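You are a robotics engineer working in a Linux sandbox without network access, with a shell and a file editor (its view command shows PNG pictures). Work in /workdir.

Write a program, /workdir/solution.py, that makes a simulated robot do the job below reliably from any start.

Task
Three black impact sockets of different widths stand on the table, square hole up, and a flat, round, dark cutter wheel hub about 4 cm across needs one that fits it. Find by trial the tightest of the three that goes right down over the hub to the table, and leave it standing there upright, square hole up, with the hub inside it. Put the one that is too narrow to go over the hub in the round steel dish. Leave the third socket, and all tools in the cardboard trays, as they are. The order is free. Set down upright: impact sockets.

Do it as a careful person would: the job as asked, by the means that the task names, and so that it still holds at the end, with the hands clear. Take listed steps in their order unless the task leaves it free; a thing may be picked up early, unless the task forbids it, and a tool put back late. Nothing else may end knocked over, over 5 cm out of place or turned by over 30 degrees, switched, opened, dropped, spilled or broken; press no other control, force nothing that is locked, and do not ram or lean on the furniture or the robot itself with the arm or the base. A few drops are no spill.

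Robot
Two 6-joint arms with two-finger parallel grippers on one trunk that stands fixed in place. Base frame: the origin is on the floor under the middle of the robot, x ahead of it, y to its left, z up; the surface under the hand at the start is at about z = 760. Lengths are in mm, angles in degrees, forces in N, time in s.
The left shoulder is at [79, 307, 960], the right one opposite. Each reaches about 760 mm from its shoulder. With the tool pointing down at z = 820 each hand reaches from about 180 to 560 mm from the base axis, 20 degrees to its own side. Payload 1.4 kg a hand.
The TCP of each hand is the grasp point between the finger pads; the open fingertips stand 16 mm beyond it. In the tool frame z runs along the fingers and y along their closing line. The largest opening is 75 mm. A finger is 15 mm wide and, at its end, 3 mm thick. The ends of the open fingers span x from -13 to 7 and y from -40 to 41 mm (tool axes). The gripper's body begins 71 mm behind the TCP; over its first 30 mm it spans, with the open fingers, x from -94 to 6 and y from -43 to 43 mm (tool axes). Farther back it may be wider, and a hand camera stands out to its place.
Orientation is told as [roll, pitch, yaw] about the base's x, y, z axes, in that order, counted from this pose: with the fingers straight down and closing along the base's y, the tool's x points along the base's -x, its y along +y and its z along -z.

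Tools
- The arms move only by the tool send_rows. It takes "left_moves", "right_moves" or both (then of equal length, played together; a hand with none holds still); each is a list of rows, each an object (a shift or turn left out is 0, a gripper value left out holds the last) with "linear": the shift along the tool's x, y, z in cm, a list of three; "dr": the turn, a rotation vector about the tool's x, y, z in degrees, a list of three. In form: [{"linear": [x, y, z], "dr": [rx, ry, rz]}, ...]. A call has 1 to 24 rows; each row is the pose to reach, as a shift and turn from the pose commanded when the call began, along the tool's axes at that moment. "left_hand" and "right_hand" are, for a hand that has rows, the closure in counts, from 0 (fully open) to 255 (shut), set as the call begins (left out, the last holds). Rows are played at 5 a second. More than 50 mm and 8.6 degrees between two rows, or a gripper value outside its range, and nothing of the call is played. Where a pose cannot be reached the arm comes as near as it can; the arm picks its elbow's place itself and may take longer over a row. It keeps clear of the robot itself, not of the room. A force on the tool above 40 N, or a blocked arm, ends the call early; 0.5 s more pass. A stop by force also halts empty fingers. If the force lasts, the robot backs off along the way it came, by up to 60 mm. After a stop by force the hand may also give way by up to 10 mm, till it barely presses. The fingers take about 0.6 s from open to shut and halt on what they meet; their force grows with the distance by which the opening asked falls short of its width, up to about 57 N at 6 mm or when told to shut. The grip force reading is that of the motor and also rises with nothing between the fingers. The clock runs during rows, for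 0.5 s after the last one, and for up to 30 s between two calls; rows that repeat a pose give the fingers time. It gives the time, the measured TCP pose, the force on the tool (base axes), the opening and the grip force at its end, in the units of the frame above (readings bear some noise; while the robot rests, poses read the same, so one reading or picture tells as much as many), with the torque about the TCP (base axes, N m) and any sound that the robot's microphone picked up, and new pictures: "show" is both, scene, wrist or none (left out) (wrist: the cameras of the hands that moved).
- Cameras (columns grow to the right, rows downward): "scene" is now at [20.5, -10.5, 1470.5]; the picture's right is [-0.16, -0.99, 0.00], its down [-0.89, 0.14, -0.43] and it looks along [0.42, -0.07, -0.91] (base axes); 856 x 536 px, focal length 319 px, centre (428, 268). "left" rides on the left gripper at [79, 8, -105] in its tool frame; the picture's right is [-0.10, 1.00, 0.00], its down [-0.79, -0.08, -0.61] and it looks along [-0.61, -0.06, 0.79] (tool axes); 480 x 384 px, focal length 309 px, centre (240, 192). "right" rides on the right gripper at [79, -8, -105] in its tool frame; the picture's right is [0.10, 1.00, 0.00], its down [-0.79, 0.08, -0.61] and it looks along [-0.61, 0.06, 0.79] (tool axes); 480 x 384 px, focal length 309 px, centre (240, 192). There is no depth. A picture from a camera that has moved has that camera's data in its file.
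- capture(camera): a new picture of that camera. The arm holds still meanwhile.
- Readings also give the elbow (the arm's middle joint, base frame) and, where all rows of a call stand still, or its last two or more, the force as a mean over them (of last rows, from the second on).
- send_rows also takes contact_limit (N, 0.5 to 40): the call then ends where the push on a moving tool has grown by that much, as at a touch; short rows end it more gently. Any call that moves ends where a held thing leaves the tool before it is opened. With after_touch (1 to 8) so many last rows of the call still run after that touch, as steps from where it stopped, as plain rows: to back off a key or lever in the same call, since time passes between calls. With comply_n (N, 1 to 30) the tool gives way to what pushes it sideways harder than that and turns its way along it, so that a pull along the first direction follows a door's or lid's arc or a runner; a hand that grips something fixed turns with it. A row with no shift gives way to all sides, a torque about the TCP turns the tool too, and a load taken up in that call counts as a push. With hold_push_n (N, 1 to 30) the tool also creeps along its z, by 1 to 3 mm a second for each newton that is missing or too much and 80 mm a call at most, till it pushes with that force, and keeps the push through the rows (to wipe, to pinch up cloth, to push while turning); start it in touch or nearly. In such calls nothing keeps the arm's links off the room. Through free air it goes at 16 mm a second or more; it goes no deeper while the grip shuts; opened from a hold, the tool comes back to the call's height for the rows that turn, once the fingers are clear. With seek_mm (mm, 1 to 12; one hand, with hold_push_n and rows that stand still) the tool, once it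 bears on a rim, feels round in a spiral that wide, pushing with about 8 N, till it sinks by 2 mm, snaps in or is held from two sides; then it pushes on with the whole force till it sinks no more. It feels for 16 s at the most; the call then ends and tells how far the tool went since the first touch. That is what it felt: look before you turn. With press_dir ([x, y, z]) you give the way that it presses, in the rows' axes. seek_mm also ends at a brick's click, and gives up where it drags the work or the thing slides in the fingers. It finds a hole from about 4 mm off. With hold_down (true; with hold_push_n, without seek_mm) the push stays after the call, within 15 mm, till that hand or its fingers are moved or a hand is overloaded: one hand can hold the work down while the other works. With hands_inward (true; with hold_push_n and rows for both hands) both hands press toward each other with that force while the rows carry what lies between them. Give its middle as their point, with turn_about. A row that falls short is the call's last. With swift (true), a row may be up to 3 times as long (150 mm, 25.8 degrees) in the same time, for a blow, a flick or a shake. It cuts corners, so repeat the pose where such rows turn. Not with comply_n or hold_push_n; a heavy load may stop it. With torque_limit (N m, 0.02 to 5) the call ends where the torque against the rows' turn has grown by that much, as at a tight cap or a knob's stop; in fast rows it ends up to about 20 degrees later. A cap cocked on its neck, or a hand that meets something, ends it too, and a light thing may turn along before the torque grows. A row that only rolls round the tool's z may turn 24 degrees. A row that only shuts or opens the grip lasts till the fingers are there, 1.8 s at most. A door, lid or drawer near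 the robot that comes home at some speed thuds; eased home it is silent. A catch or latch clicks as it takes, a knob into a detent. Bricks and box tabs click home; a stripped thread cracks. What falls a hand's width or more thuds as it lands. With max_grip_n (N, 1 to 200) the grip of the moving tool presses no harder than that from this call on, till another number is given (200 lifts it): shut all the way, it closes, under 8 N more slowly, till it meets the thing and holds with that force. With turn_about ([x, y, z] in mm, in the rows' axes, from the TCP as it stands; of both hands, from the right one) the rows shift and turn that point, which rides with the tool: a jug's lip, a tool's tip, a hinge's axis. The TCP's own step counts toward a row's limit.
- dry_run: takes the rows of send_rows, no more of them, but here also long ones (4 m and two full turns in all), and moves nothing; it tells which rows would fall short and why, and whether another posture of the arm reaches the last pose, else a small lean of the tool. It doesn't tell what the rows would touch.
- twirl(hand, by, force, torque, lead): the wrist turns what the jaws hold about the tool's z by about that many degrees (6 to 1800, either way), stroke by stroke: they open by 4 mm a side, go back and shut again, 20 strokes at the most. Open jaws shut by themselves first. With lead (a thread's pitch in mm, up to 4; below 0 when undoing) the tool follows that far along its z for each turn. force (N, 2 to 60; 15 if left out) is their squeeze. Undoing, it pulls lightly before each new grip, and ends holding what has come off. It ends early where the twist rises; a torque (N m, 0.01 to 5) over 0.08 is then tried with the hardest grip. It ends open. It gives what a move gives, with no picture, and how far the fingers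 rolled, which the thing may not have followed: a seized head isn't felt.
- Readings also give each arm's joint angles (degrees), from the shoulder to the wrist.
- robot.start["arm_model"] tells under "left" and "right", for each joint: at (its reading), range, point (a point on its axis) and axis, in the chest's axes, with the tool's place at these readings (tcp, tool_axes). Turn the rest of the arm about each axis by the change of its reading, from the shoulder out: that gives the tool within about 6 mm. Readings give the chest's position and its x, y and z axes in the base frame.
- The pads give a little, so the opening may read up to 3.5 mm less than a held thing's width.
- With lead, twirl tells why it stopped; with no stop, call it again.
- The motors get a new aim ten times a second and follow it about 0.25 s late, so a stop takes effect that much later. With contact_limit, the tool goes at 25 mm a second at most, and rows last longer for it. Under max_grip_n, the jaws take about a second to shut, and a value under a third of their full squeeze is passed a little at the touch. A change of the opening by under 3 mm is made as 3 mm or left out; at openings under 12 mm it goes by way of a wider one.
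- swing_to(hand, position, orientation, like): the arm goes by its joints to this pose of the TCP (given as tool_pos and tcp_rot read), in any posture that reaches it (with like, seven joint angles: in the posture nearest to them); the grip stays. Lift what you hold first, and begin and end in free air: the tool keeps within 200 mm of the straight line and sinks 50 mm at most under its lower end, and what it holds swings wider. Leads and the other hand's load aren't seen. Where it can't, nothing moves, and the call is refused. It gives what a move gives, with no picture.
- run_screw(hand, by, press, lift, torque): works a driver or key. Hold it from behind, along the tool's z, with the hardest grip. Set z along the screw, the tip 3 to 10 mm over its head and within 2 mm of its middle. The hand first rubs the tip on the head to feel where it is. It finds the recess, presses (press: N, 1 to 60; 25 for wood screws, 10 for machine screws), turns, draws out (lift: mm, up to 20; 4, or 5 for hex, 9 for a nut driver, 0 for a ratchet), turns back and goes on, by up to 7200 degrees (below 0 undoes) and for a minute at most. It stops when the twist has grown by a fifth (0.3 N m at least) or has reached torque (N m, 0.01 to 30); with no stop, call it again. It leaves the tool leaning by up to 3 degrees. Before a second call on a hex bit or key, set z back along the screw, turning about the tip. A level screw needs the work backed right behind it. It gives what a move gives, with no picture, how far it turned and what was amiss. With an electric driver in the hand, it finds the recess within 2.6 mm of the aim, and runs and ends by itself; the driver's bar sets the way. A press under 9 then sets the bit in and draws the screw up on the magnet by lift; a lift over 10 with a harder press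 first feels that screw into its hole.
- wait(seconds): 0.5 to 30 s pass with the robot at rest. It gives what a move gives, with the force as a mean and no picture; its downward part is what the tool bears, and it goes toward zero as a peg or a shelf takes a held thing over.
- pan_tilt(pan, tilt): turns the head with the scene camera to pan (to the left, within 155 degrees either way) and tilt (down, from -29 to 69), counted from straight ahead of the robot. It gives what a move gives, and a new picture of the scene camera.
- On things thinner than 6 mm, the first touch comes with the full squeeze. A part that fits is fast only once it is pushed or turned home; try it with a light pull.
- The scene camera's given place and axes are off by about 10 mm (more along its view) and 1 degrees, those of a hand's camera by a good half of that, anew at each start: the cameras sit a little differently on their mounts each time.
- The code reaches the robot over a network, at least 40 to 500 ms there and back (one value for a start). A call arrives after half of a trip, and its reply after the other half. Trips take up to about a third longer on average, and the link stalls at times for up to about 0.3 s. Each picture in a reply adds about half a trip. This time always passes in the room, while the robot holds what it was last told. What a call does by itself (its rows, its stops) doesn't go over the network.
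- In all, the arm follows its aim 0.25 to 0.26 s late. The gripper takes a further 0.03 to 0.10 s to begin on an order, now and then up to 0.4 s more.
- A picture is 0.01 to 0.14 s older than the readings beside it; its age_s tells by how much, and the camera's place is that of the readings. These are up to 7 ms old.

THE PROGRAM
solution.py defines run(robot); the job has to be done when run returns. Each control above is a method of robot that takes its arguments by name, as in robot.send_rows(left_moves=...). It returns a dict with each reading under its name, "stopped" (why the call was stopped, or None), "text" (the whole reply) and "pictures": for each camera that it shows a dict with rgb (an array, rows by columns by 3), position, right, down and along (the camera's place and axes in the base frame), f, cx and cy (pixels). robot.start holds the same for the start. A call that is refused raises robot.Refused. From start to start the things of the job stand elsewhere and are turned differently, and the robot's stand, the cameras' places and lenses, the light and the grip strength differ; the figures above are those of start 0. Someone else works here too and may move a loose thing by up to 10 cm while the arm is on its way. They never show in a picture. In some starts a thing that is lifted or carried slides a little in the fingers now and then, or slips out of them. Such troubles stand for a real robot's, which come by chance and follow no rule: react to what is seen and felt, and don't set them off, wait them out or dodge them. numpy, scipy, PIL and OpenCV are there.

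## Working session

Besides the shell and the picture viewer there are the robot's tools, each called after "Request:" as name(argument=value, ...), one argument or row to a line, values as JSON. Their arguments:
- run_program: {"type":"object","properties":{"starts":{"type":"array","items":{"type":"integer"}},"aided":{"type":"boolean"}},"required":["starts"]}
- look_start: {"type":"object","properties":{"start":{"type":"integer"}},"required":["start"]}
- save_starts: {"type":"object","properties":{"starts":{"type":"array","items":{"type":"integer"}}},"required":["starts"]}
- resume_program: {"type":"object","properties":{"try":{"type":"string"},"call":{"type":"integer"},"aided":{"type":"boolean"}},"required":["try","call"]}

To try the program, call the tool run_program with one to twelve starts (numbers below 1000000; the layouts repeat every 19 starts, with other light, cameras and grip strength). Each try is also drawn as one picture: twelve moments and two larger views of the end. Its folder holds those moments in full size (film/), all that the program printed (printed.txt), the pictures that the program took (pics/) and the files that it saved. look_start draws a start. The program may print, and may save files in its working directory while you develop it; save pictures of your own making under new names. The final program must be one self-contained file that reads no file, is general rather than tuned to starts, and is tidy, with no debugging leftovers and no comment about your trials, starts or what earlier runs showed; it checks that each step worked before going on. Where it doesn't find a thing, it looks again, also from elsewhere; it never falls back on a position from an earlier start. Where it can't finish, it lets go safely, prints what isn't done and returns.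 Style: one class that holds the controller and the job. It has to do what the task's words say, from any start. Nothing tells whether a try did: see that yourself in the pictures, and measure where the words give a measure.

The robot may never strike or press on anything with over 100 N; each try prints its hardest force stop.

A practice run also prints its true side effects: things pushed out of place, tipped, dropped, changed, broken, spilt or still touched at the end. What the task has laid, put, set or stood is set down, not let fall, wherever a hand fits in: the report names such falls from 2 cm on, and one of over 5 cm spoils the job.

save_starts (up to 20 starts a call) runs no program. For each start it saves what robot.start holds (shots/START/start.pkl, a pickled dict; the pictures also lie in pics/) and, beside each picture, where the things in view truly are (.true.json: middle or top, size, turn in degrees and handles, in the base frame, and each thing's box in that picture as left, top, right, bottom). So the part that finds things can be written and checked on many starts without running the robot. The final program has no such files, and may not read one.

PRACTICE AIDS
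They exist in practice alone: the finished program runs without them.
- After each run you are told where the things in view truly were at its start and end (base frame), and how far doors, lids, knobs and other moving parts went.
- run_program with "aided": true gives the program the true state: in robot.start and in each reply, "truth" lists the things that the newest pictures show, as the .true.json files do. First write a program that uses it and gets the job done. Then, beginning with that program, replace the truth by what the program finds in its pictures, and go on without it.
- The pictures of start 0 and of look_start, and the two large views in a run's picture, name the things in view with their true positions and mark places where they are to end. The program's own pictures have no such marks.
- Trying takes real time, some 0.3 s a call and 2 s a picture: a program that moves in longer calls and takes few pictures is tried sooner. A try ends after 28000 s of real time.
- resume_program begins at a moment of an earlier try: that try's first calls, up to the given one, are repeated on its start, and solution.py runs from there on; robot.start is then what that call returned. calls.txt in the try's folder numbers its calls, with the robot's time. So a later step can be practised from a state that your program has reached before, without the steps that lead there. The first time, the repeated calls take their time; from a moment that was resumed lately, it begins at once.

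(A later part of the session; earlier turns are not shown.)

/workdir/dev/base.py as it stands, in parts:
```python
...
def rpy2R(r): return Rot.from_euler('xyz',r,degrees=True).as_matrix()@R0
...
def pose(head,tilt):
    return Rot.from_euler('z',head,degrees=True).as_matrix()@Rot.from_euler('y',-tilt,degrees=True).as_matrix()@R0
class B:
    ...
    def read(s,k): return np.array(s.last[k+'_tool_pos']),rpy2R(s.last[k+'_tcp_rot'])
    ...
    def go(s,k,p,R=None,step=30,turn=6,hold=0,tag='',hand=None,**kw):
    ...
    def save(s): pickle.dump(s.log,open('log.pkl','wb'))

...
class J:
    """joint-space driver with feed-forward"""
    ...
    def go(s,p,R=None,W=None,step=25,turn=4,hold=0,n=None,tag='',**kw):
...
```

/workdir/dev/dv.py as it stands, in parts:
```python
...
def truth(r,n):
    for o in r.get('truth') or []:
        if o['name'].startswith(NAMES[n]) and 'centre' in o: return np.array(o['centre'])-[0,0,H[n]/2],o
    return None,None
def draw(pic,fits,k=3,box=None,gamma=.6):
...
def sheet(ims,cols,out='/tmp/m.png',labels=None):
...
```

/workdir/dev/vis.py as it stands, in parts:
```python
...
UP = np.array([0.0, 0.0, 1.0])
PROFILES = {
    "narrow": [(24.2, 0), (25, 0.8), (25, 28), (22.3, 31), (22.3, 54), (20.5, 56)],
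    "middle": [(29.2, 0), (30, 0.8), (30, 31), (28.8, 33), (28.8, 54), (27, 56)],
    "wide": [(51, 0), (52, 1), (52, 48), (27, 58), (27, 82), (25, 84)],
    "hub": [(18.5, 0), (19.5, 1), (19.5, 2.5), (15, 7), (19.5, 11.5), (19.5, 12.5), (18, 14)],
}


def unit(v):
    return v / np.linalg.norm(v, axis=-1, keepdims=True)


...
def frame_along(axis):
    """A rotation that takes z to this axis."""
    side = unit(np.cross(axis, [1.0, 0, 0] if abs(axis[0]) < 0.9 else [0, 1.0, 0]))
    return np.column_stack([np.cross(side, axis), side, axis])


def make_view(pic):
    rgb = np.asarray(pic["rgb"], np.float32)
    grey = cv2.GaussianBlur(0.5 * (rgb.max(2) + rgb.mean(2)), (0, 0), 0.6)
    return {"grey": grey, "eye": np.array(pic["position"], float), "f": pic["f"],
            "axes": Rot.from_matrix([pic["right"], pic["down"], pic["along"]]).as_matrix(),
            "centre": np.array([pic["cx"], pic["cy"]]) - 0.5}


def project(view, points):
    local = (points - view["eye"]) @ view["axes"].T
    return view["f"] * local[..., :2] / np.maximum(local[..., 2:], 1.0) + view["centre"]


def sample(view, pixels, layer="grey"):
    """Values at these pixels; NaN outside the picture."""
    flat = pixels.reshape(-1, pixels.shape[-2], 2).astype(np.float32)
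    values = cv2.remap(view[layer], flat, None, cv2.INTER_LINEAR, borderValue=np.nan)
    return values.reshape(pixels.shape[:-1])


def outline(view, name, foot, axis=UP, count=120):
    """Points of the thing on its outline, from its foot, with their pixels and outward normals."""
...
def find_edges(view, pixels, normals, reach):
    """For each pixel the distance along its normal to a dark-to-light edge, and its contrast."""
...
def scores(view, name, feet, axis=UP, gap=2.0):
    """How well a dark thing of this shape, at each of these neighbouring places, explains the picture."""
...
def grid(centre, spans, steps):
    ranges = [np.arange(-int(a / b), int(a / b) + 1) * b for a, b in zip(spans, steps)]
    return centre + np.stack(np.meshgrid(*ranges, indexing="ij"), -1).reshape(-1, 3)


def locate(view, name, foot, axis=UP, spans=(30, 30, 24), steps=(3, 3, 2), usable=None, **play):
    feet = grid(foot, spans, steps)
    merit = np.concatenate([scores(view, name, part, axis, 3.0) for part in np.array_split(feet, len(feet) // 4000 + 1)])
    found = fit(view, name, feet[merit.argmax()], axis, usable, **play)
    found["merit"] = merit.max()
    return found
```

View /tmp/m.png

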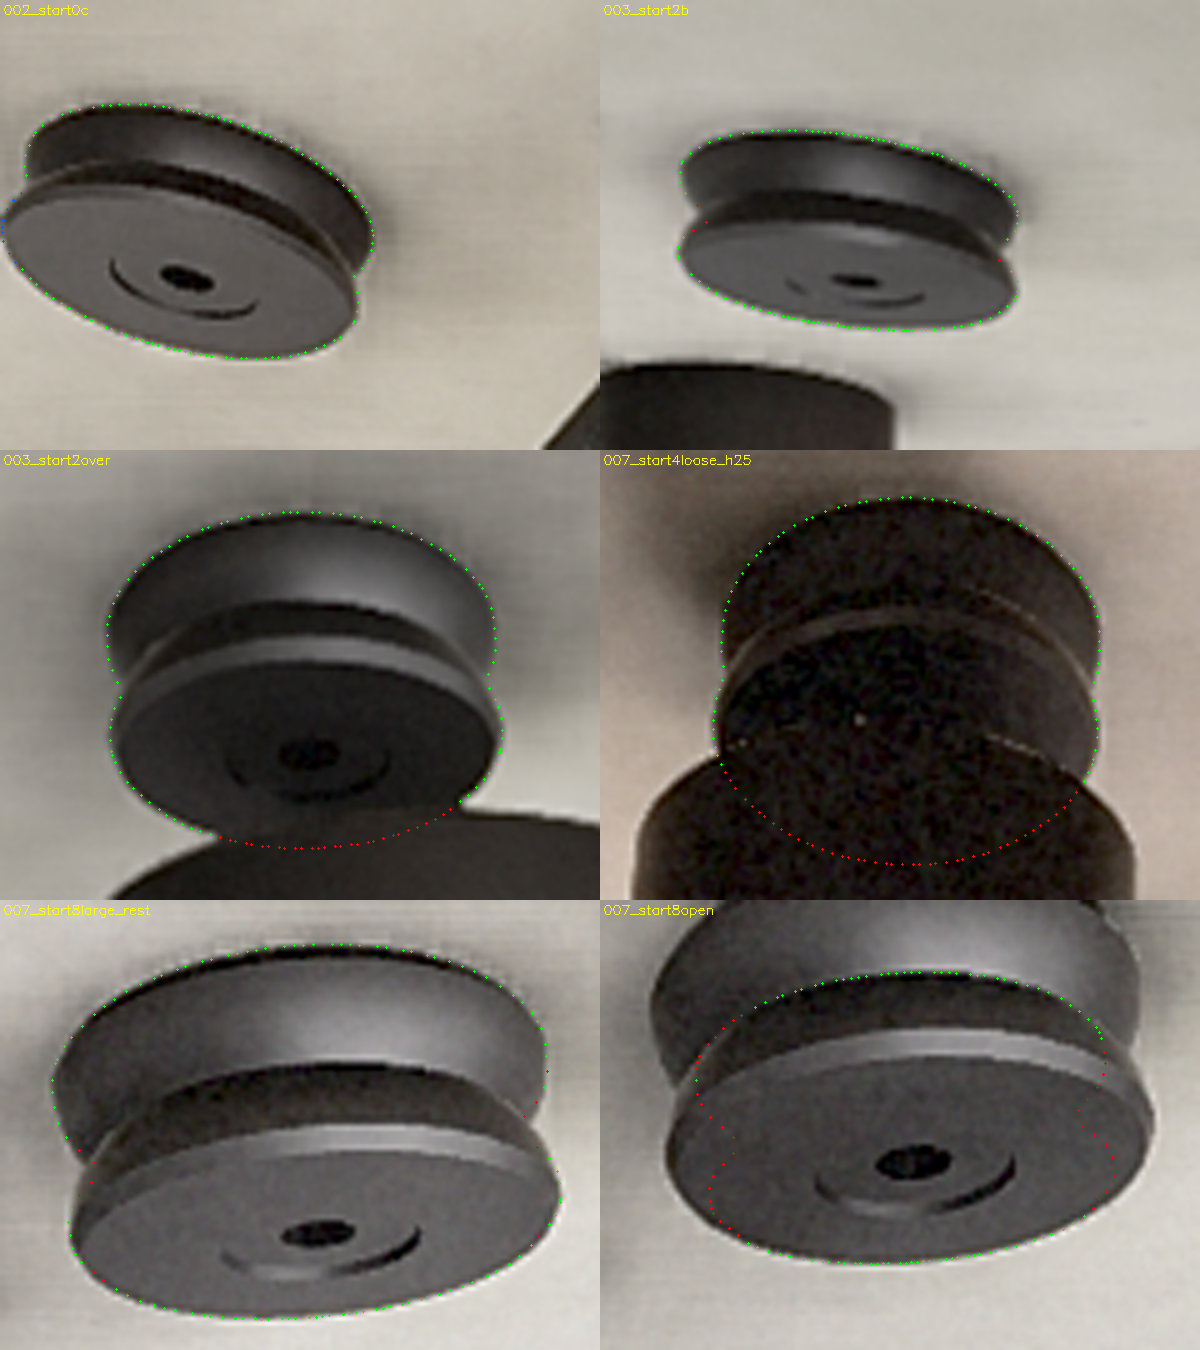

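```bash
cd /workdir; cat > dev/cal.py <<'E'
import sys; sys.path.insert(0,'/workdir/dev')
from dv import *; import vis; from vis import *
from scipy.optimize import least_squares
def sdf(prof,r,z):
    P=np.array([(0,prof[0][1])]+list(prof)+[(0,prof[-1][1])],float); a,b=P[:-1],P[1:]
    Q=np.stack([r,z],-1)[...,None,:]; d=b-a
    t=np.clip(((Q-a)*d).sum(-1)/np.maximum((d*d).sum(-1),1e-9),0,1); dist=np.linalg.norm(Q-a-t[...,None]*d,axis=-1).min(-1)
    inside=(z>P[0,1])&(z<P[-1,1])&(r<np.interp(z,P[1:-1,1],P[1:-1,0]))
    return np.where(inside,-dist,dist)
def resid(prof,v,rays,pose,span):
    ax=unit(np.array([pose[3],pose[4],1])); F=frame_along(ax); e=F.T@(v['eye']-pose[:3]); d=rays@F
    t0=(np.array([0,0,prof[-1][1]/2])-e)@d.T
    def ev(t): P=e+t[...,None]*d[:,None]; return sdf(prof,np.hypot(P[...,0],P[...,1]),P[...,2])
    t=t0[:,None]+np.linspace(-span,span,41); s=ev(t); tb=t[np.arange(len(t)),s.argmin(1)]
    t=tb[:,None]+np.linspace(-span/20,span/20,21); s=ev(t)
    return s.min(1)*v['f']/tb
SH={'hub':(lambda x:[(x[0],0),(19.5,x[1]),(19.5,x[2]),(x[3],x[4]),(19.5,x[5]),(19.5,x[6]),(x[7],x[8])],[18.5,1,2.5,15,7,11.5,12.5,18,14]),
 'middle':(lambda x:[(x[0],0),(30,x[1]),(30,x[2]),(x[3],x[4]),(x[3],x[5]),(x[6],x[7])],[29.2,.8,29,28.8,31,54,27,56]),
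 'narrow':(lambda x:[(x[0],0),(25,x[1]),(25,x[2]),(x[3],x[4]),(x[3],x[5]),(x[6],x[7])],[24.2,.8,28,22.3,31,54,20.5,56])}
def calib(n,items):
    mk,x0=SH[n]; x=np.array(x0,float); obs=[]
    for pic,f in items:
        v=make_view(pic); pts,px,nn=outline(v,n,f['foot'],f['axis'],200); sh,c,seen=find_edges(v,px,nn,2); ok=seen&(c>.35)
        e=(px+sh[:,None]*nn)[ok]; rays=unit(np.c_[(e-v['centre'])/v['f'],np.ones(len(e))]@v['axes'])
        obs.append([v,rays,np.r_[f['foot'],f['axis'][:2]/f['axis'][2]]])
    span=30 if n=='hub' else 50
    for it in range(8):
        Hs=np.eye(len(x))/1.5**2; g=-(x-x0)/1.5**2; keep=[]; al=[]
        for o in obs:
            v,rays,p=o; r=resid(mk(x),v,rays,p,span); w=1/(1+(r/.35)**2)**2/.3**2; al.append(r)
            Jp=np.column_stack([(resid(mk(x),v,rays,p+h*e,span)-r)/h for e,h in zip(np.eye(5),[.05]*3+[.002]*2)])
            Jx=np.column_stack([(resid(mk(x+.05*e),v,rays,p,span)-r)/.05 for e in np.eye(len(x))])
            A=np.linalg.inv(Jp.T@(w[:,None]*Jp)); B=Jp.T@(w[:,None]*Jx); b=-Jp.T@(w*r)
            Hs+=Jx.T@(w[:,None]*Jx)-B.T@A@B; g+=-Jx.T@(w*r)-B.T@A@b; keep.append((A,B,b))
        dx=np.linalg.solve(Hs,g); x=x+dx*.8
        for o,(A,B,b) in zip(obs,keep): o[2]=o[2]+.8*A@(b-B@dx)
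    print(n,np.round(mk(x),2).tolist(),'sd',np.sqrt(np.diag(np.linalg.inv(Hs))),'mad',np.median(np.abs(np.concatenate(al))))
if __name__=='__main__':
    data=pickle.load(open('/tmp/cal.pkl','rb'))
    for n in SH:
        it=[];seen=set()
        for run,t,k,pic,f in data[n]:
            if (run,t) in seen or (f['support']<.8 and (run,t) not in(('003_start2','over'),('007_start4','loose_h25'),('007_start4','loose_at'))): continue
            seen.add((run,t)); it.append((pic,f))
        calib(n,it)
E
time python3 dev/cal.py
```

```text
hub [[18.62, 0.0], [19.5, 1.24], [19.5, 2.74], [17.63, 7.19], [19.5, 11.8], [19.5, 13.14], [18.36, 14.5]] sd [0.03 0.06 0.13 0.08 0.18 0.11 0.08 0.04 0.08] mad 0.06039043160877268
middle [[29.02, 0.0], [30.0, 1.12], [30.0, 25.79], [29.1, 31.17], [29.1, 54.27], [27.33, 56.08]] sd [0.03 0.04 0.19 0.01 0.19 0.05 0.03 0.04] mad 0.09035670855253937
narrow [[23.78, 0.0], [25.0, 1.28], [25.0, 28.94], [22.92, 31.67], [22.92, 54.98], [20.93, 56.65]] sd [0.11 0.11 0.14 0.02 0.41 0.13 0.08 0.13] mad 0.08282237481733246
real	0m18.671s
user	0m18.774s
sys	0m0.076s
```

```bash
cd /workdir; python3 - <<'E'
import re
s=open('dev/vis.py').read()
a=s.index('PROFILES = {');b=s.index('}\n',a)+2
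s=s[:a]+'''PROFILES = {
    "narrow": [(23.5, 0), (24.75, 1.2), (24.75, 28.6), (22.65, 31.3), (22.65, 54.3), (20.7, 56)],
    "middle": [(29.0, 0), (30, 1.1), (30, 25.8), (29.1, 31.2), (29.1, 54.2), (27.3, 56)],
    "wide": [(51, 0), (52, 1), (52, 48), (27, 58), (27, 82), (25, 84)],
    "hub": [(18.6, 0), (19.5, 1.2), (19.5, 2.7), (17.6, 7.2), (19.5, 11.8), (19.5, 13.1), (18.4, 14.5)],
}
'''+s[b:]
s+='''

def outside(pixels, polygon, margin):
    polygon = polygon.astype(np.float32)
    return np.array([cv2.pointPolygonTest(polygon, (float(u), float(v)), True) < -margin for u, v in pixels])
'''
open('dev/vis.py','w').write(s)
E
cat > /tmp/t4.py <<'E'
import sys; sys.path.insert(0,'/workdir/dev')
from dv import *; from vis import *; from base import rpy2R
ims=[];lab=[]
for run in ('007_start4','007_start8','003_start2'):
    L=pickle.load(open(f'/workdir/runs/{run}/log.pkl','rb'))
    for t,r in L:
      for k,pic in (r.get('pictures') or {}).items():
        if k=='scene' or not 40<r[k+'_gripper_width']<62 or t.startswith('dish'): continue
        n='narrow' if k=='right' else 'middle'
        v=make_view(pic); P=np.array(r[k+'_tool_pos']);R=rpy2R(r[k+'_tcp_rot'])
        s=locate(v,n,P-[0,0,40],spans=(15,15,15),steps=(3,3,3),usable=lambda z,px:(z<24)|(z>53),lean=.15)
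        ts,o=truth(r,n); th,_=truth(r,'hub'); fits=[s]
        msg=f"{run} {t} inhand {R.T@(s['foot']+40*s['axis']-P)} ax {np.degrees(s['axis'][:2])} true tilt {o and o['tilt']} sup {s['support']:.2f} sd {s['spread']}"
        if th is not None and ts is not None and np.linalg.norm((th-ts)[:2])<30:
            us=lambda z,px:outside(px,s['outline'],3)
            h=locate(v,'hub',s['foot']+th-ts,spans=(4,4,4),steps=(2,2,1),usable=us); fits.append(h)
            d=s['foot']+28*s['axis']-h['foot']; F=Rot.align_vectors([UP],[h['axis']])[0]
            msg+=f"\n     hub ax {np.degrees(h['axis'][:2])} sup {h['support']:.2f} seen {h['seen']:.2f} sd {h['spread']} rel {d-[0,0,28]} relF {F.apply(d)-[0,0,28]} true {ts-th}"
            ims.append(draw(pic,fits,2,(130,0,350,230))); lab.append(t)
        print(msg)
sheet(ims,3,labels=lab)
E
python3 /tmp/t4.py
```

```text
007_start4 loose_grip inhand [-1.18  4.54 23.97] ax [1.73 0.07] true tilt 1 sup 0.77 sd [0.28 0.18 0.12]
007_start4 loose_lifted inhand [ 1.34  4.33 19.1 ] ax [-2.76 -2.12] true tilt 3 sup 0.56 sd [0.44 0.23 0.2 ]
007_start4 loose_h60 inhand [-1.41  4.76 24.6 ] ax [2.6  1.25] true tilt 2 sup 0.84 sd [0.29 0.22 0.14]
     hub ax [0.08 0.07] sup 1.00 seen 0.47 sd [0.33 0.27 0.31] rel [-0.04 -1.67 44.17] relF [-0.14 -1.76 44.17] true [-2. -3. 45.]
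007_start4 loose_h45 inhand [-1.1   4.42 24.44] ax [1.07 0.21] true tilt 1 sup 0.93 sd [0.34 0.24 0.15]
     hub ax [0.02 0.  ] sup 1.00 seen 0.51 sd [0.29 0.25 0.29] rel [ 2.78 -0.08 43.69] relF [ 2.76 -0.08 43.69] true [ 1. -2. 45.]
007_start4 loose_h35 inhand [-1.26  4.41 24.35] ax [1.88 0.68] true tilt 1 sup 0.81 sd [0.26 0.22 0.13]
     hub ax [1.47 0.89] sup 1.00 seen 0.47 sd [0.33 0.28 0.28] rel [ 2.2  -0.34 36.65] relF [ 0.54 -1.34 36.68] true [ 0. -2. 38.]
007_start4 loose_h25 inhand [ 8.43  0.2  11.92] ax [2.93 2.71] true tilt 1 sup 0.32 sd [0.84 0.98 0.52]
     hub ax [1.14 0.23] sup 1.00 seen 0.43 sd [0.5  0.52 0.96] rel [ -8.09 -12.14  30.37] relF [ -9.24 -12.37  30.15] true [ 1. -1. 27.]
007_start4 loose_rest inhand [11.46  1.67 19.67] ax [-10.79 -13.39] true tilt 1 sup 0.33 sd [0.51 0.6  0.2 ]
     hub ax [-0.04  0.  ] sup 0.20 seen 0.08 sd [27.96 25.09 32.53] rel [-7.64 -0.07 10.7 ] relF [-7.61 -0.07 10.71] true [ 0. -2. 14.]
007_start4 large_grip inhand [1.08 0.2  6.03] ax [ 0.57 -1.68] true tilt 0 sup 0.89 sd [0.18 0.11 0.09]
007_start4 large_lifted inhand [1.01 0.51 5.94] ax [ 1.16 -1.84] true tilt 1 sup 0.92 sd [0.18 0.1  0.09]
007_start4 large_h60 inhand [1.42 0.22 6.13] ax [-0.49 -1.31] true tilt 1 sup 0.86 sd [0.16 0.13 0.08]
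     hub ax [-0.36 -1.21] sup 1.00 seen 0.45 sd [0.7  0.55 0.68] rel [ 1.2  -2.46 62.07] relF [ 1.76 -0.55 62.09] true [ 0.  0. 63.]
007_start4 large_h45 inhand [0.98 0.37 5.86] ax [-0.73 -1.38] true tilt 1 sup 0.90 sd [0.16 0.13 0.08]
     hub ax [-0.24 -0.95] sup 1.00 seen 0.53 sd [0.32 0.25 0.33] rel [ 3.52 -4.29 52.62] relF [ 3.86 -2.96 52.66] true [ 2. -1. 54.]
007_start4 large_h35 inhand [ 1.42 -0.33  5.82] ax [-0.63 -1.47] true tilt 1 sup 0.86 sd [0.16 0.13 0.09]
     hub ax [-1.21 -0.04] sup 1.00 seen 0.43 sd [0.31 0.25 0.28] rel [ 3.53 -4.18 43.09] relF [ 5.03 -4.13 43.  ] true [ 3. -1. 44.]
007_start4 large_h25 inhand [ 1.08 -0.13  6.14] ax [-0.49 -1.54] true tilt 1 sup 0.80 sd [0.16 0.13 0.09]
     hub ax [ 1.06 -2.06] sup 0.98 seen 0.44 sd [0.29 0.24 0.27] rel [ 3.62 -4.14 32.64] relF [ 2.5  -1.96 32.81] true [ 3. -1. 33.]
007_start4 large_rest inhand [0.88 0.58 5.34] ax [ 0.3  -1.91] true tilt 0 sup 0.72 sd [0.17 0.14 0.1 ]
     hub ax [ 0.68 -0.14] sup 1.00 seen 0.26 sd [4.76 2.83 5.5 ] rel [-1.32 -3.   11.92] relF [-1.79 -2.91 11.91] true [-5. -1. 14.]
007_start8 large_grip inhand [-3.68  2.54  5.4 ] ax [-1.83  1.81] true tilt 0 sup 0.96 sd [0.12 0.07 0.1 ]
007_start8 large_lifted inhand [-2.2   2.62  5.28] ax [-1.9   1.41] true tilt 1 sup 0.98 sd [0.1  0.07 0.1 ]
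003_start2 grip inhand [-9.14 -2.94  5.12] ax [-2.22 -0.43] true tilt 0 sup 0.97 sd [0.11 0.07 0.13]
003_start2 ff inhand [-9.16 -2.91  4.9 ] ax [-2.74 -0.29] true tilt 0 sup 0.97 sd [0.1  0.07 0.12]
003_start2 up inhand [-9.41 -2.8   5.15] ax [-0.25 -1.08] true tilt 3 sup 0.95 sd [0.11 0.07 0.12]
003_start2 over inhand [-9.45 -2.53  5.55] ax [-0.31 -1.14] true tilt 3 sup 0.77 sd [0.12 0.08 0.14]
     hub ax [-1.72  0.14] sup 1.00 seen 0.72 sd [0.32 0.19 0.19] rel [-4.7  11.28 36.38] relF [-2.77 11.12 36.52] true [-3. 12. 37.]
003_start2 down inhand [-9.03 -3.11  5.39] ax [-1.67 -0.34] true tilt 1 sup 0.81 sd [0.22 0.12 0.08]
     hub ax [0. 0.] sup 0.00 seen 0.00 sd [50. 50. 50.] rel [-14.82  20.83  14.99] relF [-14.82  20.83  14.99] true [-18.  17.  14.]
003_start2 down inhand [-9.22 -3.11  5.07] ax [-2.7   0.19] true tilt 2 sup 0.81 sd [0.22 0.13 0.08]
     hub ax [0. 0.] sup 0.00 seen 0.00 sd [50. 50. 50.] rel [-13.32  20.09  13.97] relF [-13.32  20.09  13.97] true [-16.  16.  13.]
003_start2 down inhand [-10.93  -2.9    7.55] ax [ 1.88 -1.8 ] true tilt 4 sup 0.58 sd [0.21 0.14 0.15]
     hub ax [0. 0.] sup 0.00 seen 0.00 sd [50. 50. 50.] rel [-11.08  20.12  11.97] relF [-11.08  20.12  11.97] true [-16.  17.  13.]
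003_start2 down inhand [-10.09  -2.95   7.27] ax [-2.37  0.32] true tilt 4 sup 0.52 sd [0.29 0.16 0.31]
     hub ax [0. 0.] sup 0.00 seen 0.00 sd [50. 50. 50.] rel [-12.16  20.16  11.98] relF [-12.16  20.16  11.98] true [-15.  16.  13.]
```

View /tmp/m.png

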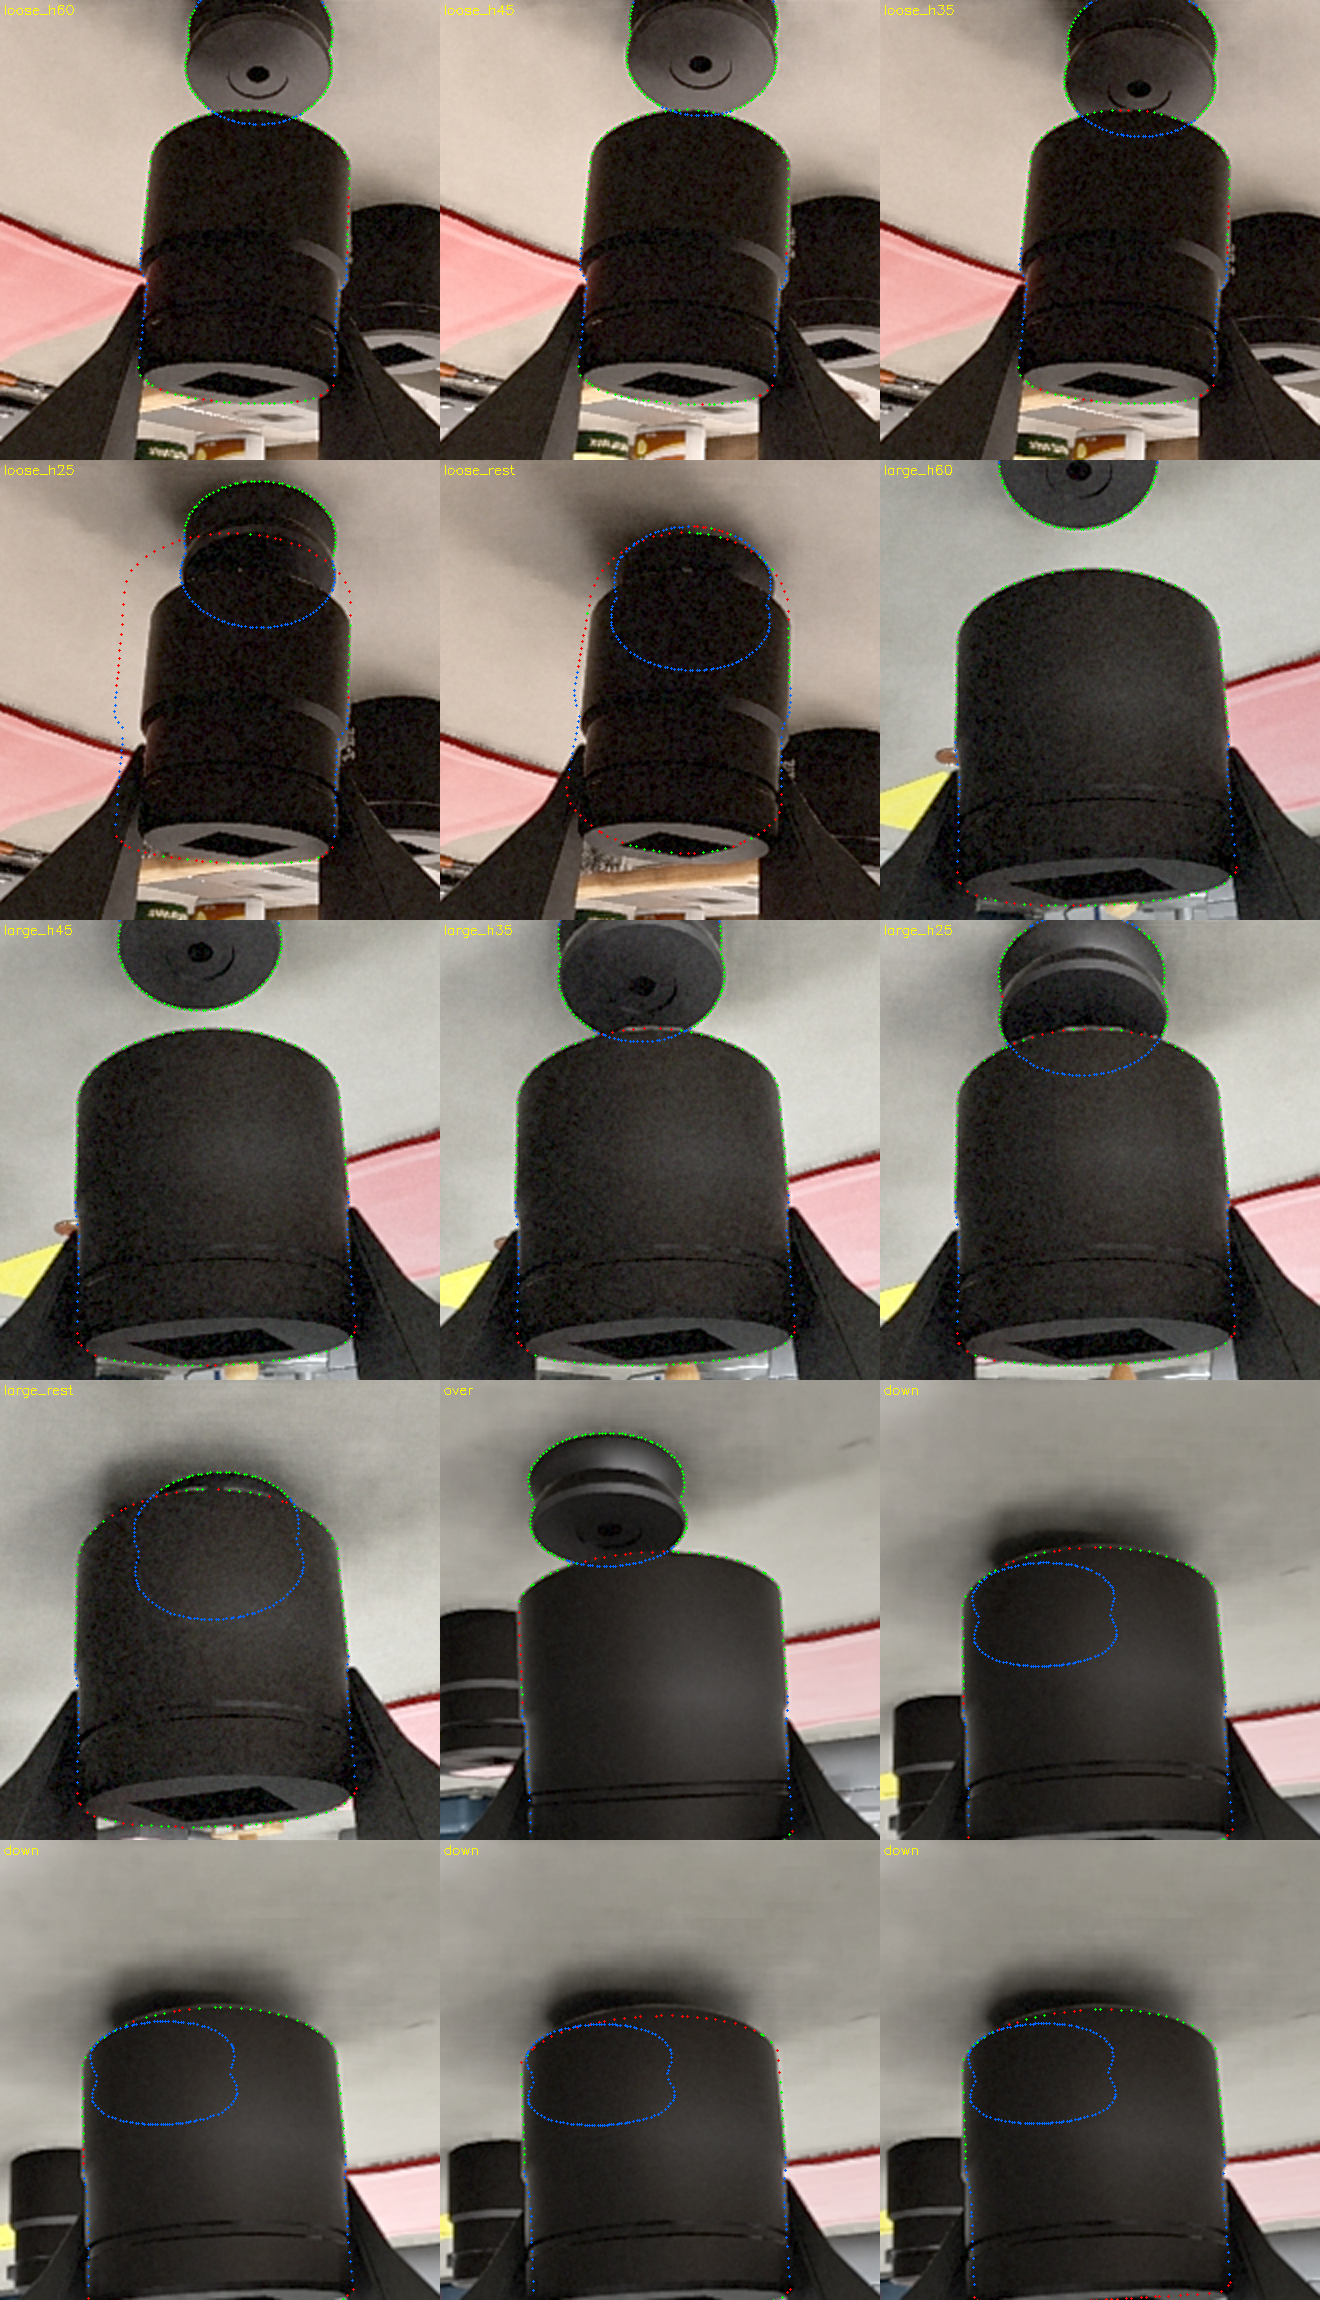

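```bash
cd /workdir; cat > /tmp/t5.py <<'E'
import sys; sys.path.insert(0,'/workdir/dev')
from dv import *; from vis import *
ims=[];lab=[]
for run in ('007_start4','007_start8'):
    L=pickle.load(open(f'/workdir/runs/{run}/log.pkl','rb'))
    for t,r in L:
        if t in('survey','after2'):
            pic=r['pictures']['scene']; v=make_view(pic); p,_=truth(L[0][1],'hub'); c=project(v,p).astype(int)
            a=np.array(pic['rgb'])[max(c[1]-90,0):c[1]+50,c[0]-170:c[0]+230]; ims.append(cv2.resize(a,None,fx=3,fy=3,interpolation=cv2.INTER_CUBIC)); lab.append(run+t)
sheet(ims[:3],1,labels=lab)
E
python3 /tmp/t5.py
```

```text
(no output)
```

View /tmp/m.png

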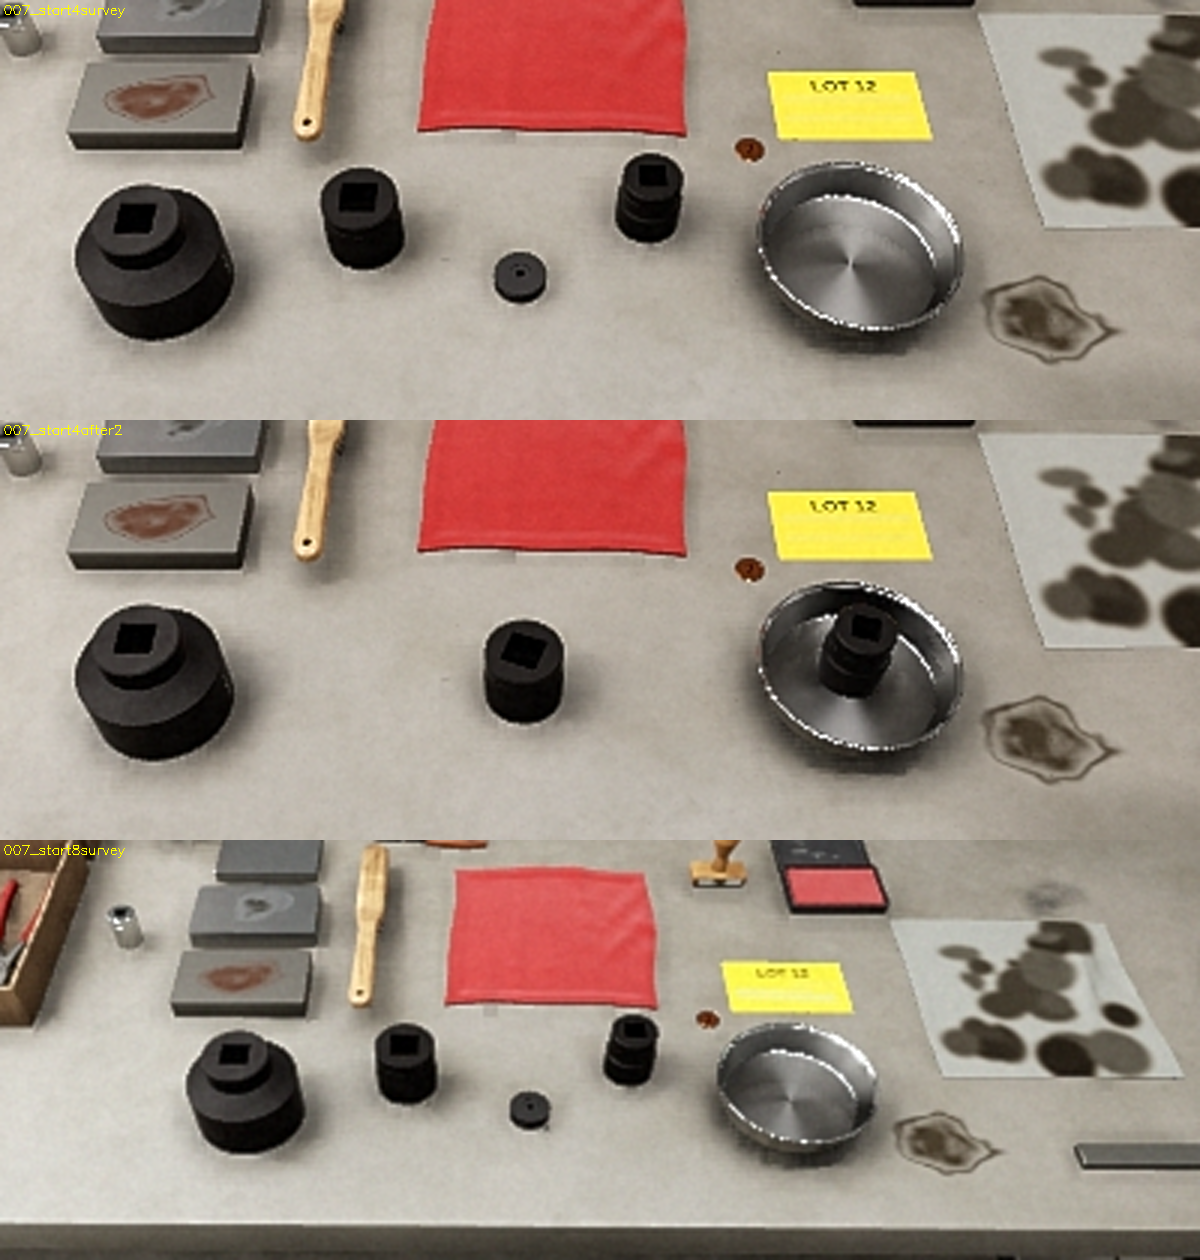

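```bash
cd /workdir; cat >> dev/vis.py <<'E'


TABLE = 760.0
DISH_RADIUS, DISH_HEIGHT = 72.5, 40.0


def rim_scores(view, feet, gap=1.5):
    """How well the picture shows the thin shiny rim of the dish at each of these places."""
    phi = np.linspace(0, 2 * np.pi, 60, endpoint=False)
    ring = np.column_stack([DISH_RADIUS * np.cos(phi), DISH_RADIUS * np.sin(phi), DISH_HEIGHT + 0 * phi])
    pixels = project(view, feet[:, None] + ring)
    along = unit(np.roll(pixels, -1, 1) - np.roll(pixels, 1, 1))
    ranges = [np.ptp([sample(view, pixels + k * gap * way) for k in (-1, 0, 1)], axis=0)
              for way in (along[..., ::-1] * [1, -1], along)]
    return np.nansum(np.clip((ranges[0] - 0.7 * ranges[1]) / 25, -0.5, 1), 1) / len(phi)


def candidates(view, name, count=6):
    """The most likely places of the thing on the table, as (merit, foot), the best first."""
    feet, merit = [], []
    for cell in grid(np.array([600.0, 0, TABLE]), (300, 600, 0), (100, 100, 1)):
        feet.append(grid(cell, (48, 48, 0), (4, 4, 1)))
        merit.append(rim_scores(view, feet[-1]) if name == "dish" else scores(view, name, feet[-1], gap=1.5))
    feet, merit, found = np.vstack(feet), np.concatenate(merit), []
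    for _ in range(count):
        foot = feet[merit.argmax()]
        merit[np.linalg.norm(feet - foot, axis=1) < 40] = -9
        near = grid(foot, (4, 4, 0), (1, 1, 1))
        if name == "dish":
            fine = rim_scores(view, near)
        else:
            fine = scores(view, name, near, gap=1.0)
        found.append((fine.max(), near[fine.argmax()]))
    return sorted(found, key=lambda c: -c[0])
E
cat > /tmp/t6.py <<'E'
import sys; sys.path.insert(0,'/workdir/dev')
from dv import *; from vis import *; import json,time
items=[]
for s in range(19):
    st=pickle.load(open(f'/workdir/shots/{s}/start.pkl','rb')); tj=json.load(open(glob.glob(f'/workdir/shots/{s}/pics/*scene*.true.json')[0]))
    items.append((f's{s}',st['pictures']['scene'],{'truth':tj if isinstance(tj,list) else tj.get('things')}))
for run in ('007_start4','007_start8'):
    L=pickle.load(open(f'/workdir/runs/{run}/log.pkl','rb'))
    for t,r in L:
        if t in('survey','after1','after2'): items.append((run[4:]+t,r['pictures']['scene'],r))
for tag,pic,r in items:
    v=make_view(pic); t0=time.time(); msg=f'{tag:14}'
    for n in ('wide','middle','narrow','hub','dish'):
        c=candidates(v,n); p,_=truth(r,n)
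        if p is None: msg+=f' | {n[0]} ---- {c[0][0]:.2f}            '; continue
        good=[x for x in c if np.linalg.norm((x[1]-p)[:2])<45]; bad=[x for x in c if np.linalg.norm((x[1]-p)[:2])>=45]
        msg+=f' | {n[0]} '+(f'{good[0][0]:.2f}' if good else 'none')+f' {bad[0][0]:.2f} '+(str((good[0][1]-p)[:2].astype(int)).ljust(10) if good else ' '*10)+' '
    print(msg,round(time.time()-t0,1))
E
python3 /tmp/t6.py
```

```text
s0             | w 0.99 0.41 [-12   6]   | m 1.00 0.50 [-17   3]   | n 1.00 0.71 [-21   2]   | h 0.94 0.75 [-20   3]   | d none 0.80             1.6
s1             | w 0.99 0.38 [-3 -7]     | m 1.00 0.47 [ -6 -11]   | n 1.00 0.78 [ -5 -14]   | h 0.99 0.72 [ -5 -12]   | d 0.82 0.72 [ -5 -13]   1.6
s2             | w none 0.45             | m 0.85 0.44 [ -2 -12]   | n 1.00 0.69 [  0 -15]   | h 1.00 0.70 [  0 -13]   | d none 0.65             1.6
s3             | w 0.98 0.34 [ 0 14]     | m 1.00 0.43 [-6  8]     | n 1.00 0.70 [-10   4]   | h 0.96 0.75 [-8  6]     | d none 0.71             1.6
s4             | w 0.99 0.39 [-5 -7]     | m 1.00 0.41 [-8 -8]     | n 1.00 0.64 [-8 -7]     | h 0.99 0.75 [-8 -7]     | d 0.68 0.71 [-8 -5]     1.6
s5             | w 0.99 0.43 [3 0]       | m 1.00 0.43 [-1  0]     | n 0.70 0.66 [-3  3]     | h 0.99 0.73 [-2  2]     | d none 0.73             1.6
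s6             | w 0.99 0.35 [ 2 -8]     | m 0.98 0.46 [-1 -8]     | n 1.00 0.73 [ 0 -5]     | h 0.97 0.78 [ 0 -6]     | d none 0.74             1.6
s7             | w 1.00 0.33 [15 -3]     | m 1.00 0.42 [13 -6]     | n 1.00 0.64 [ 14 -10]   | h 0.98 0.71 [13 -8]     | d 0.64 0.73 [-14  11]   1.6
s8             | w none 0.42             | m 0.83 0.50 [  5 -17]   | n 1.00 0.71 [  2 -22]   | h 0.99 0.77 [  2 -19]   | d 0.72 0.68 [  1 -21]   1.6
s9             | w 1.00 0.48 [27 20]     | m 1.00 0.45 [24 14]     | n 1.00 0.71 [23 11]     | h 0.95 0.81 [23 12]     | d 0.63 0.77 [19 12]     1.6
s10            | w 1.00 0.38 [9 8]       | m 1.00 0.39 [5 7]       | n 1.00 0.66 [4 7]       | h 1.00 0.76 [6 7]       | d 0.68 0.76 [-23  24]   1.7
s11            | w 0.99 0.38 [11  9]     | m 1.00 0.50 [7 7]       | n 1.00 0.69 [4 8]       | h 0.98 0.74 [5 7]       | d 0.67 0.72 [-20  28]   1.8
s12            | w 0.95 0.35 [-6  0]     | m 0.94 0.37 [-8  0]     | n 0.77 0.59 [-9  1]     | h 0.90 0.76 [-9  1]     | d none 0.71             1.7
s13            | w 0.99 0.34 [-7  0]     | m 1.00 0.38 [-10  -2]   | n 0.79 0.67 [-10  -4]   | h 0.95 0.71 [-10  -3]   | d none 0.68             1.7
s14            | w 1.00 0.43 [28 18]     | m 1.00 0.46 [23 16]     | n 1.00 0.66 [18 17]     | h 0.99 0.80 [21 17]     | d 0.72 0.79 [-8 29]     1.7
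s15            | w 0.88 0.48 [-4 -6]     | m 0.84 0.44 [-6 -3]     | n 0.91 0.90 [-8  3]     | h 0.94 0.80 [-6  0]     | d none 0.78             1.7
s16            | w 0.98 0.40 [17 18]     | m 1.00 0.41 [12 13]     | n 0.96 0.66 [12 10]     | h 0.98 0.75 [11 11]     | d none 0.79             1.7
s17            | w 0.98 0.41 [  3 -19]   | m 0.99 0.44 [  0 -18]   | n 1.00 0.63 [ -3 -17]   | h 0.99 0.72 [ -2 -17]   | d 0.67 0.73 [-29   1]   1.7
s18            | w 0.98 0.31 [  7 -17]   | m 0.99 0.38 [  5 -19]   | n 0.97 0.63 [  3 -24]   | h 0.94 0.69 [  2 -21]   | d none 0.68             1.7
start4survey   | w 0.99 0.29 [-8 -5]     | m 1.00 0.41 [-10  -5]   | n 1.00 0.64 [-11  -4]   | h 0.99 0.73 [-10  -5]   | d 0.95 0.71 [-10  -4]   1.7
start4after1   | w 0.99 0.28 [-7 -5]     | m 1.00 0.45 [-10  -5]   | n 0.54 0.65 [-3 -7]     | h 0.99 0.73 [-10  -4]   | d 0.95 0.71 [-10  -3]   1.7
start4after2   | w 0.99 0.28 [-7 -5]     | m 1.00 0.45 [-10  -5]   | n 0.59 0.64 [-2 -8]     | h ---- 0.73             | d 0.95 0.70 [-10  -3]   1.7
start8survey   | w 0.99 0.31 [  3 -13]   | m 1.00 0.46 [ -1 -15]   | n 1.00 0.85 [ -3 -18]   | h 0.99 0.81 [ -3 -16]   | d ---- 0.94             1.8
start8after1   | w 0.99 0.35 [  3 -13]   | m 1.00 0.46 [ -1 -15]   | n 1.00 0.84 [ -4 -16]   | h 0.99 0.82 [ -3 -16]   | d 0.93 0.82 [ -9 -16]   1.8
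start8after2   | w 0.99 0.34 [  3 -13]   | m 0.93 0.46 [  3 -17]   | n 1.00 0.96 [ -4 -16]   | h 0.99 0.91 [ -4 -16]   | d 0.95 0.82 [ -9 -16]   1.7
```

```bash
cd /workdir; python3 - <<'E'
s=open('dev/vis.py').read()
s=s.replace("return np.nansum(np.clip((ranges[0] - 0.7 * ranges[1]) / 25, -0.5, 1), 1) / len(phi)","return np.nansum(np.clip(2 * (ranges[0] - ranges[1]) / (ranges[0] + ranges[1] + 15), -1.5, 1), 1) / len(phi)")
open('dev/vis.py','w').write(s)
E
sed -i "s/for n in ('wide','middle','narrow','hub','dish')/for n in ('dish',)/" /tmp/t6.py; python3 /tmp/t6.py
```

```text
s0             | d none 0.71             0.3
s1             | d 0.76 0.69 [-29  -2]   0.3
s2             | d none 0.53             0.3
s3             | d none 0.59             0.3
s4             | d 0.64 0.64 [-29  13]   0.3
s5             | d none 0.64             0.3
s6             | d 0.42 0.65 [-22   9]   0.3
s7             | d 0.55 0.63 [-14  11]   0.3
s8             | d 0.59 0.54 [-25   5]   0.3
s9             | d 0.54 0.60 [ 0 22]     0.3
s10            | d 0.62 0.62 [-23  24]   0.3
s11            | d 0.61 0.64 [-25  20]   0.3
s12            | d none 0.62             0.3
s13            | d none 0.62             0.3
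s14            | d 0.67 0.61 [-10  30]   0.3
s15            | d none 0.64             0.3
s16            | d none 0.62             0.3
s17            | d 0.60 0.62 [-30   7]   0.3
s18            | d none 0.64             0.3
start4survey   | d 0.81 0.65 [-15   0]   0.3
start4after1   | d 0.83 0.65 [-15   0]   0.3
start4after2   | d 0.80 0.67 [-10   0]   0.3
start8survey   | d ---- 0.84             0.3
start8after1   | d 0.81 0.61 [-10 -14]   0.3
start8after2   | d 0.83 0.60 [-11 -16]   0.3
```

```bash
cd /workdir; cat > dev/e6.py <<'E'
def run(robot):
    import io,contextlib
    b=B(robot); js={k:J(b,k) for k in('left','right')}
    with contextlib.redirect_stdout(io.StringIO()):
        for k,j in js.items():
            sg=1 if k=='left' else -1
            j.go([330,sg*440,1040],pose(sg*27,10),step=45,turn=7,tag='park',show='wrist')
        r=robot.pan_tilt(pan=0,tilt=55); b.last=r; b.log.append(('survey',r))
    b.save()
E
cat dev/base.py dev/e6.py > solution.py
```

```text
(no output)
```

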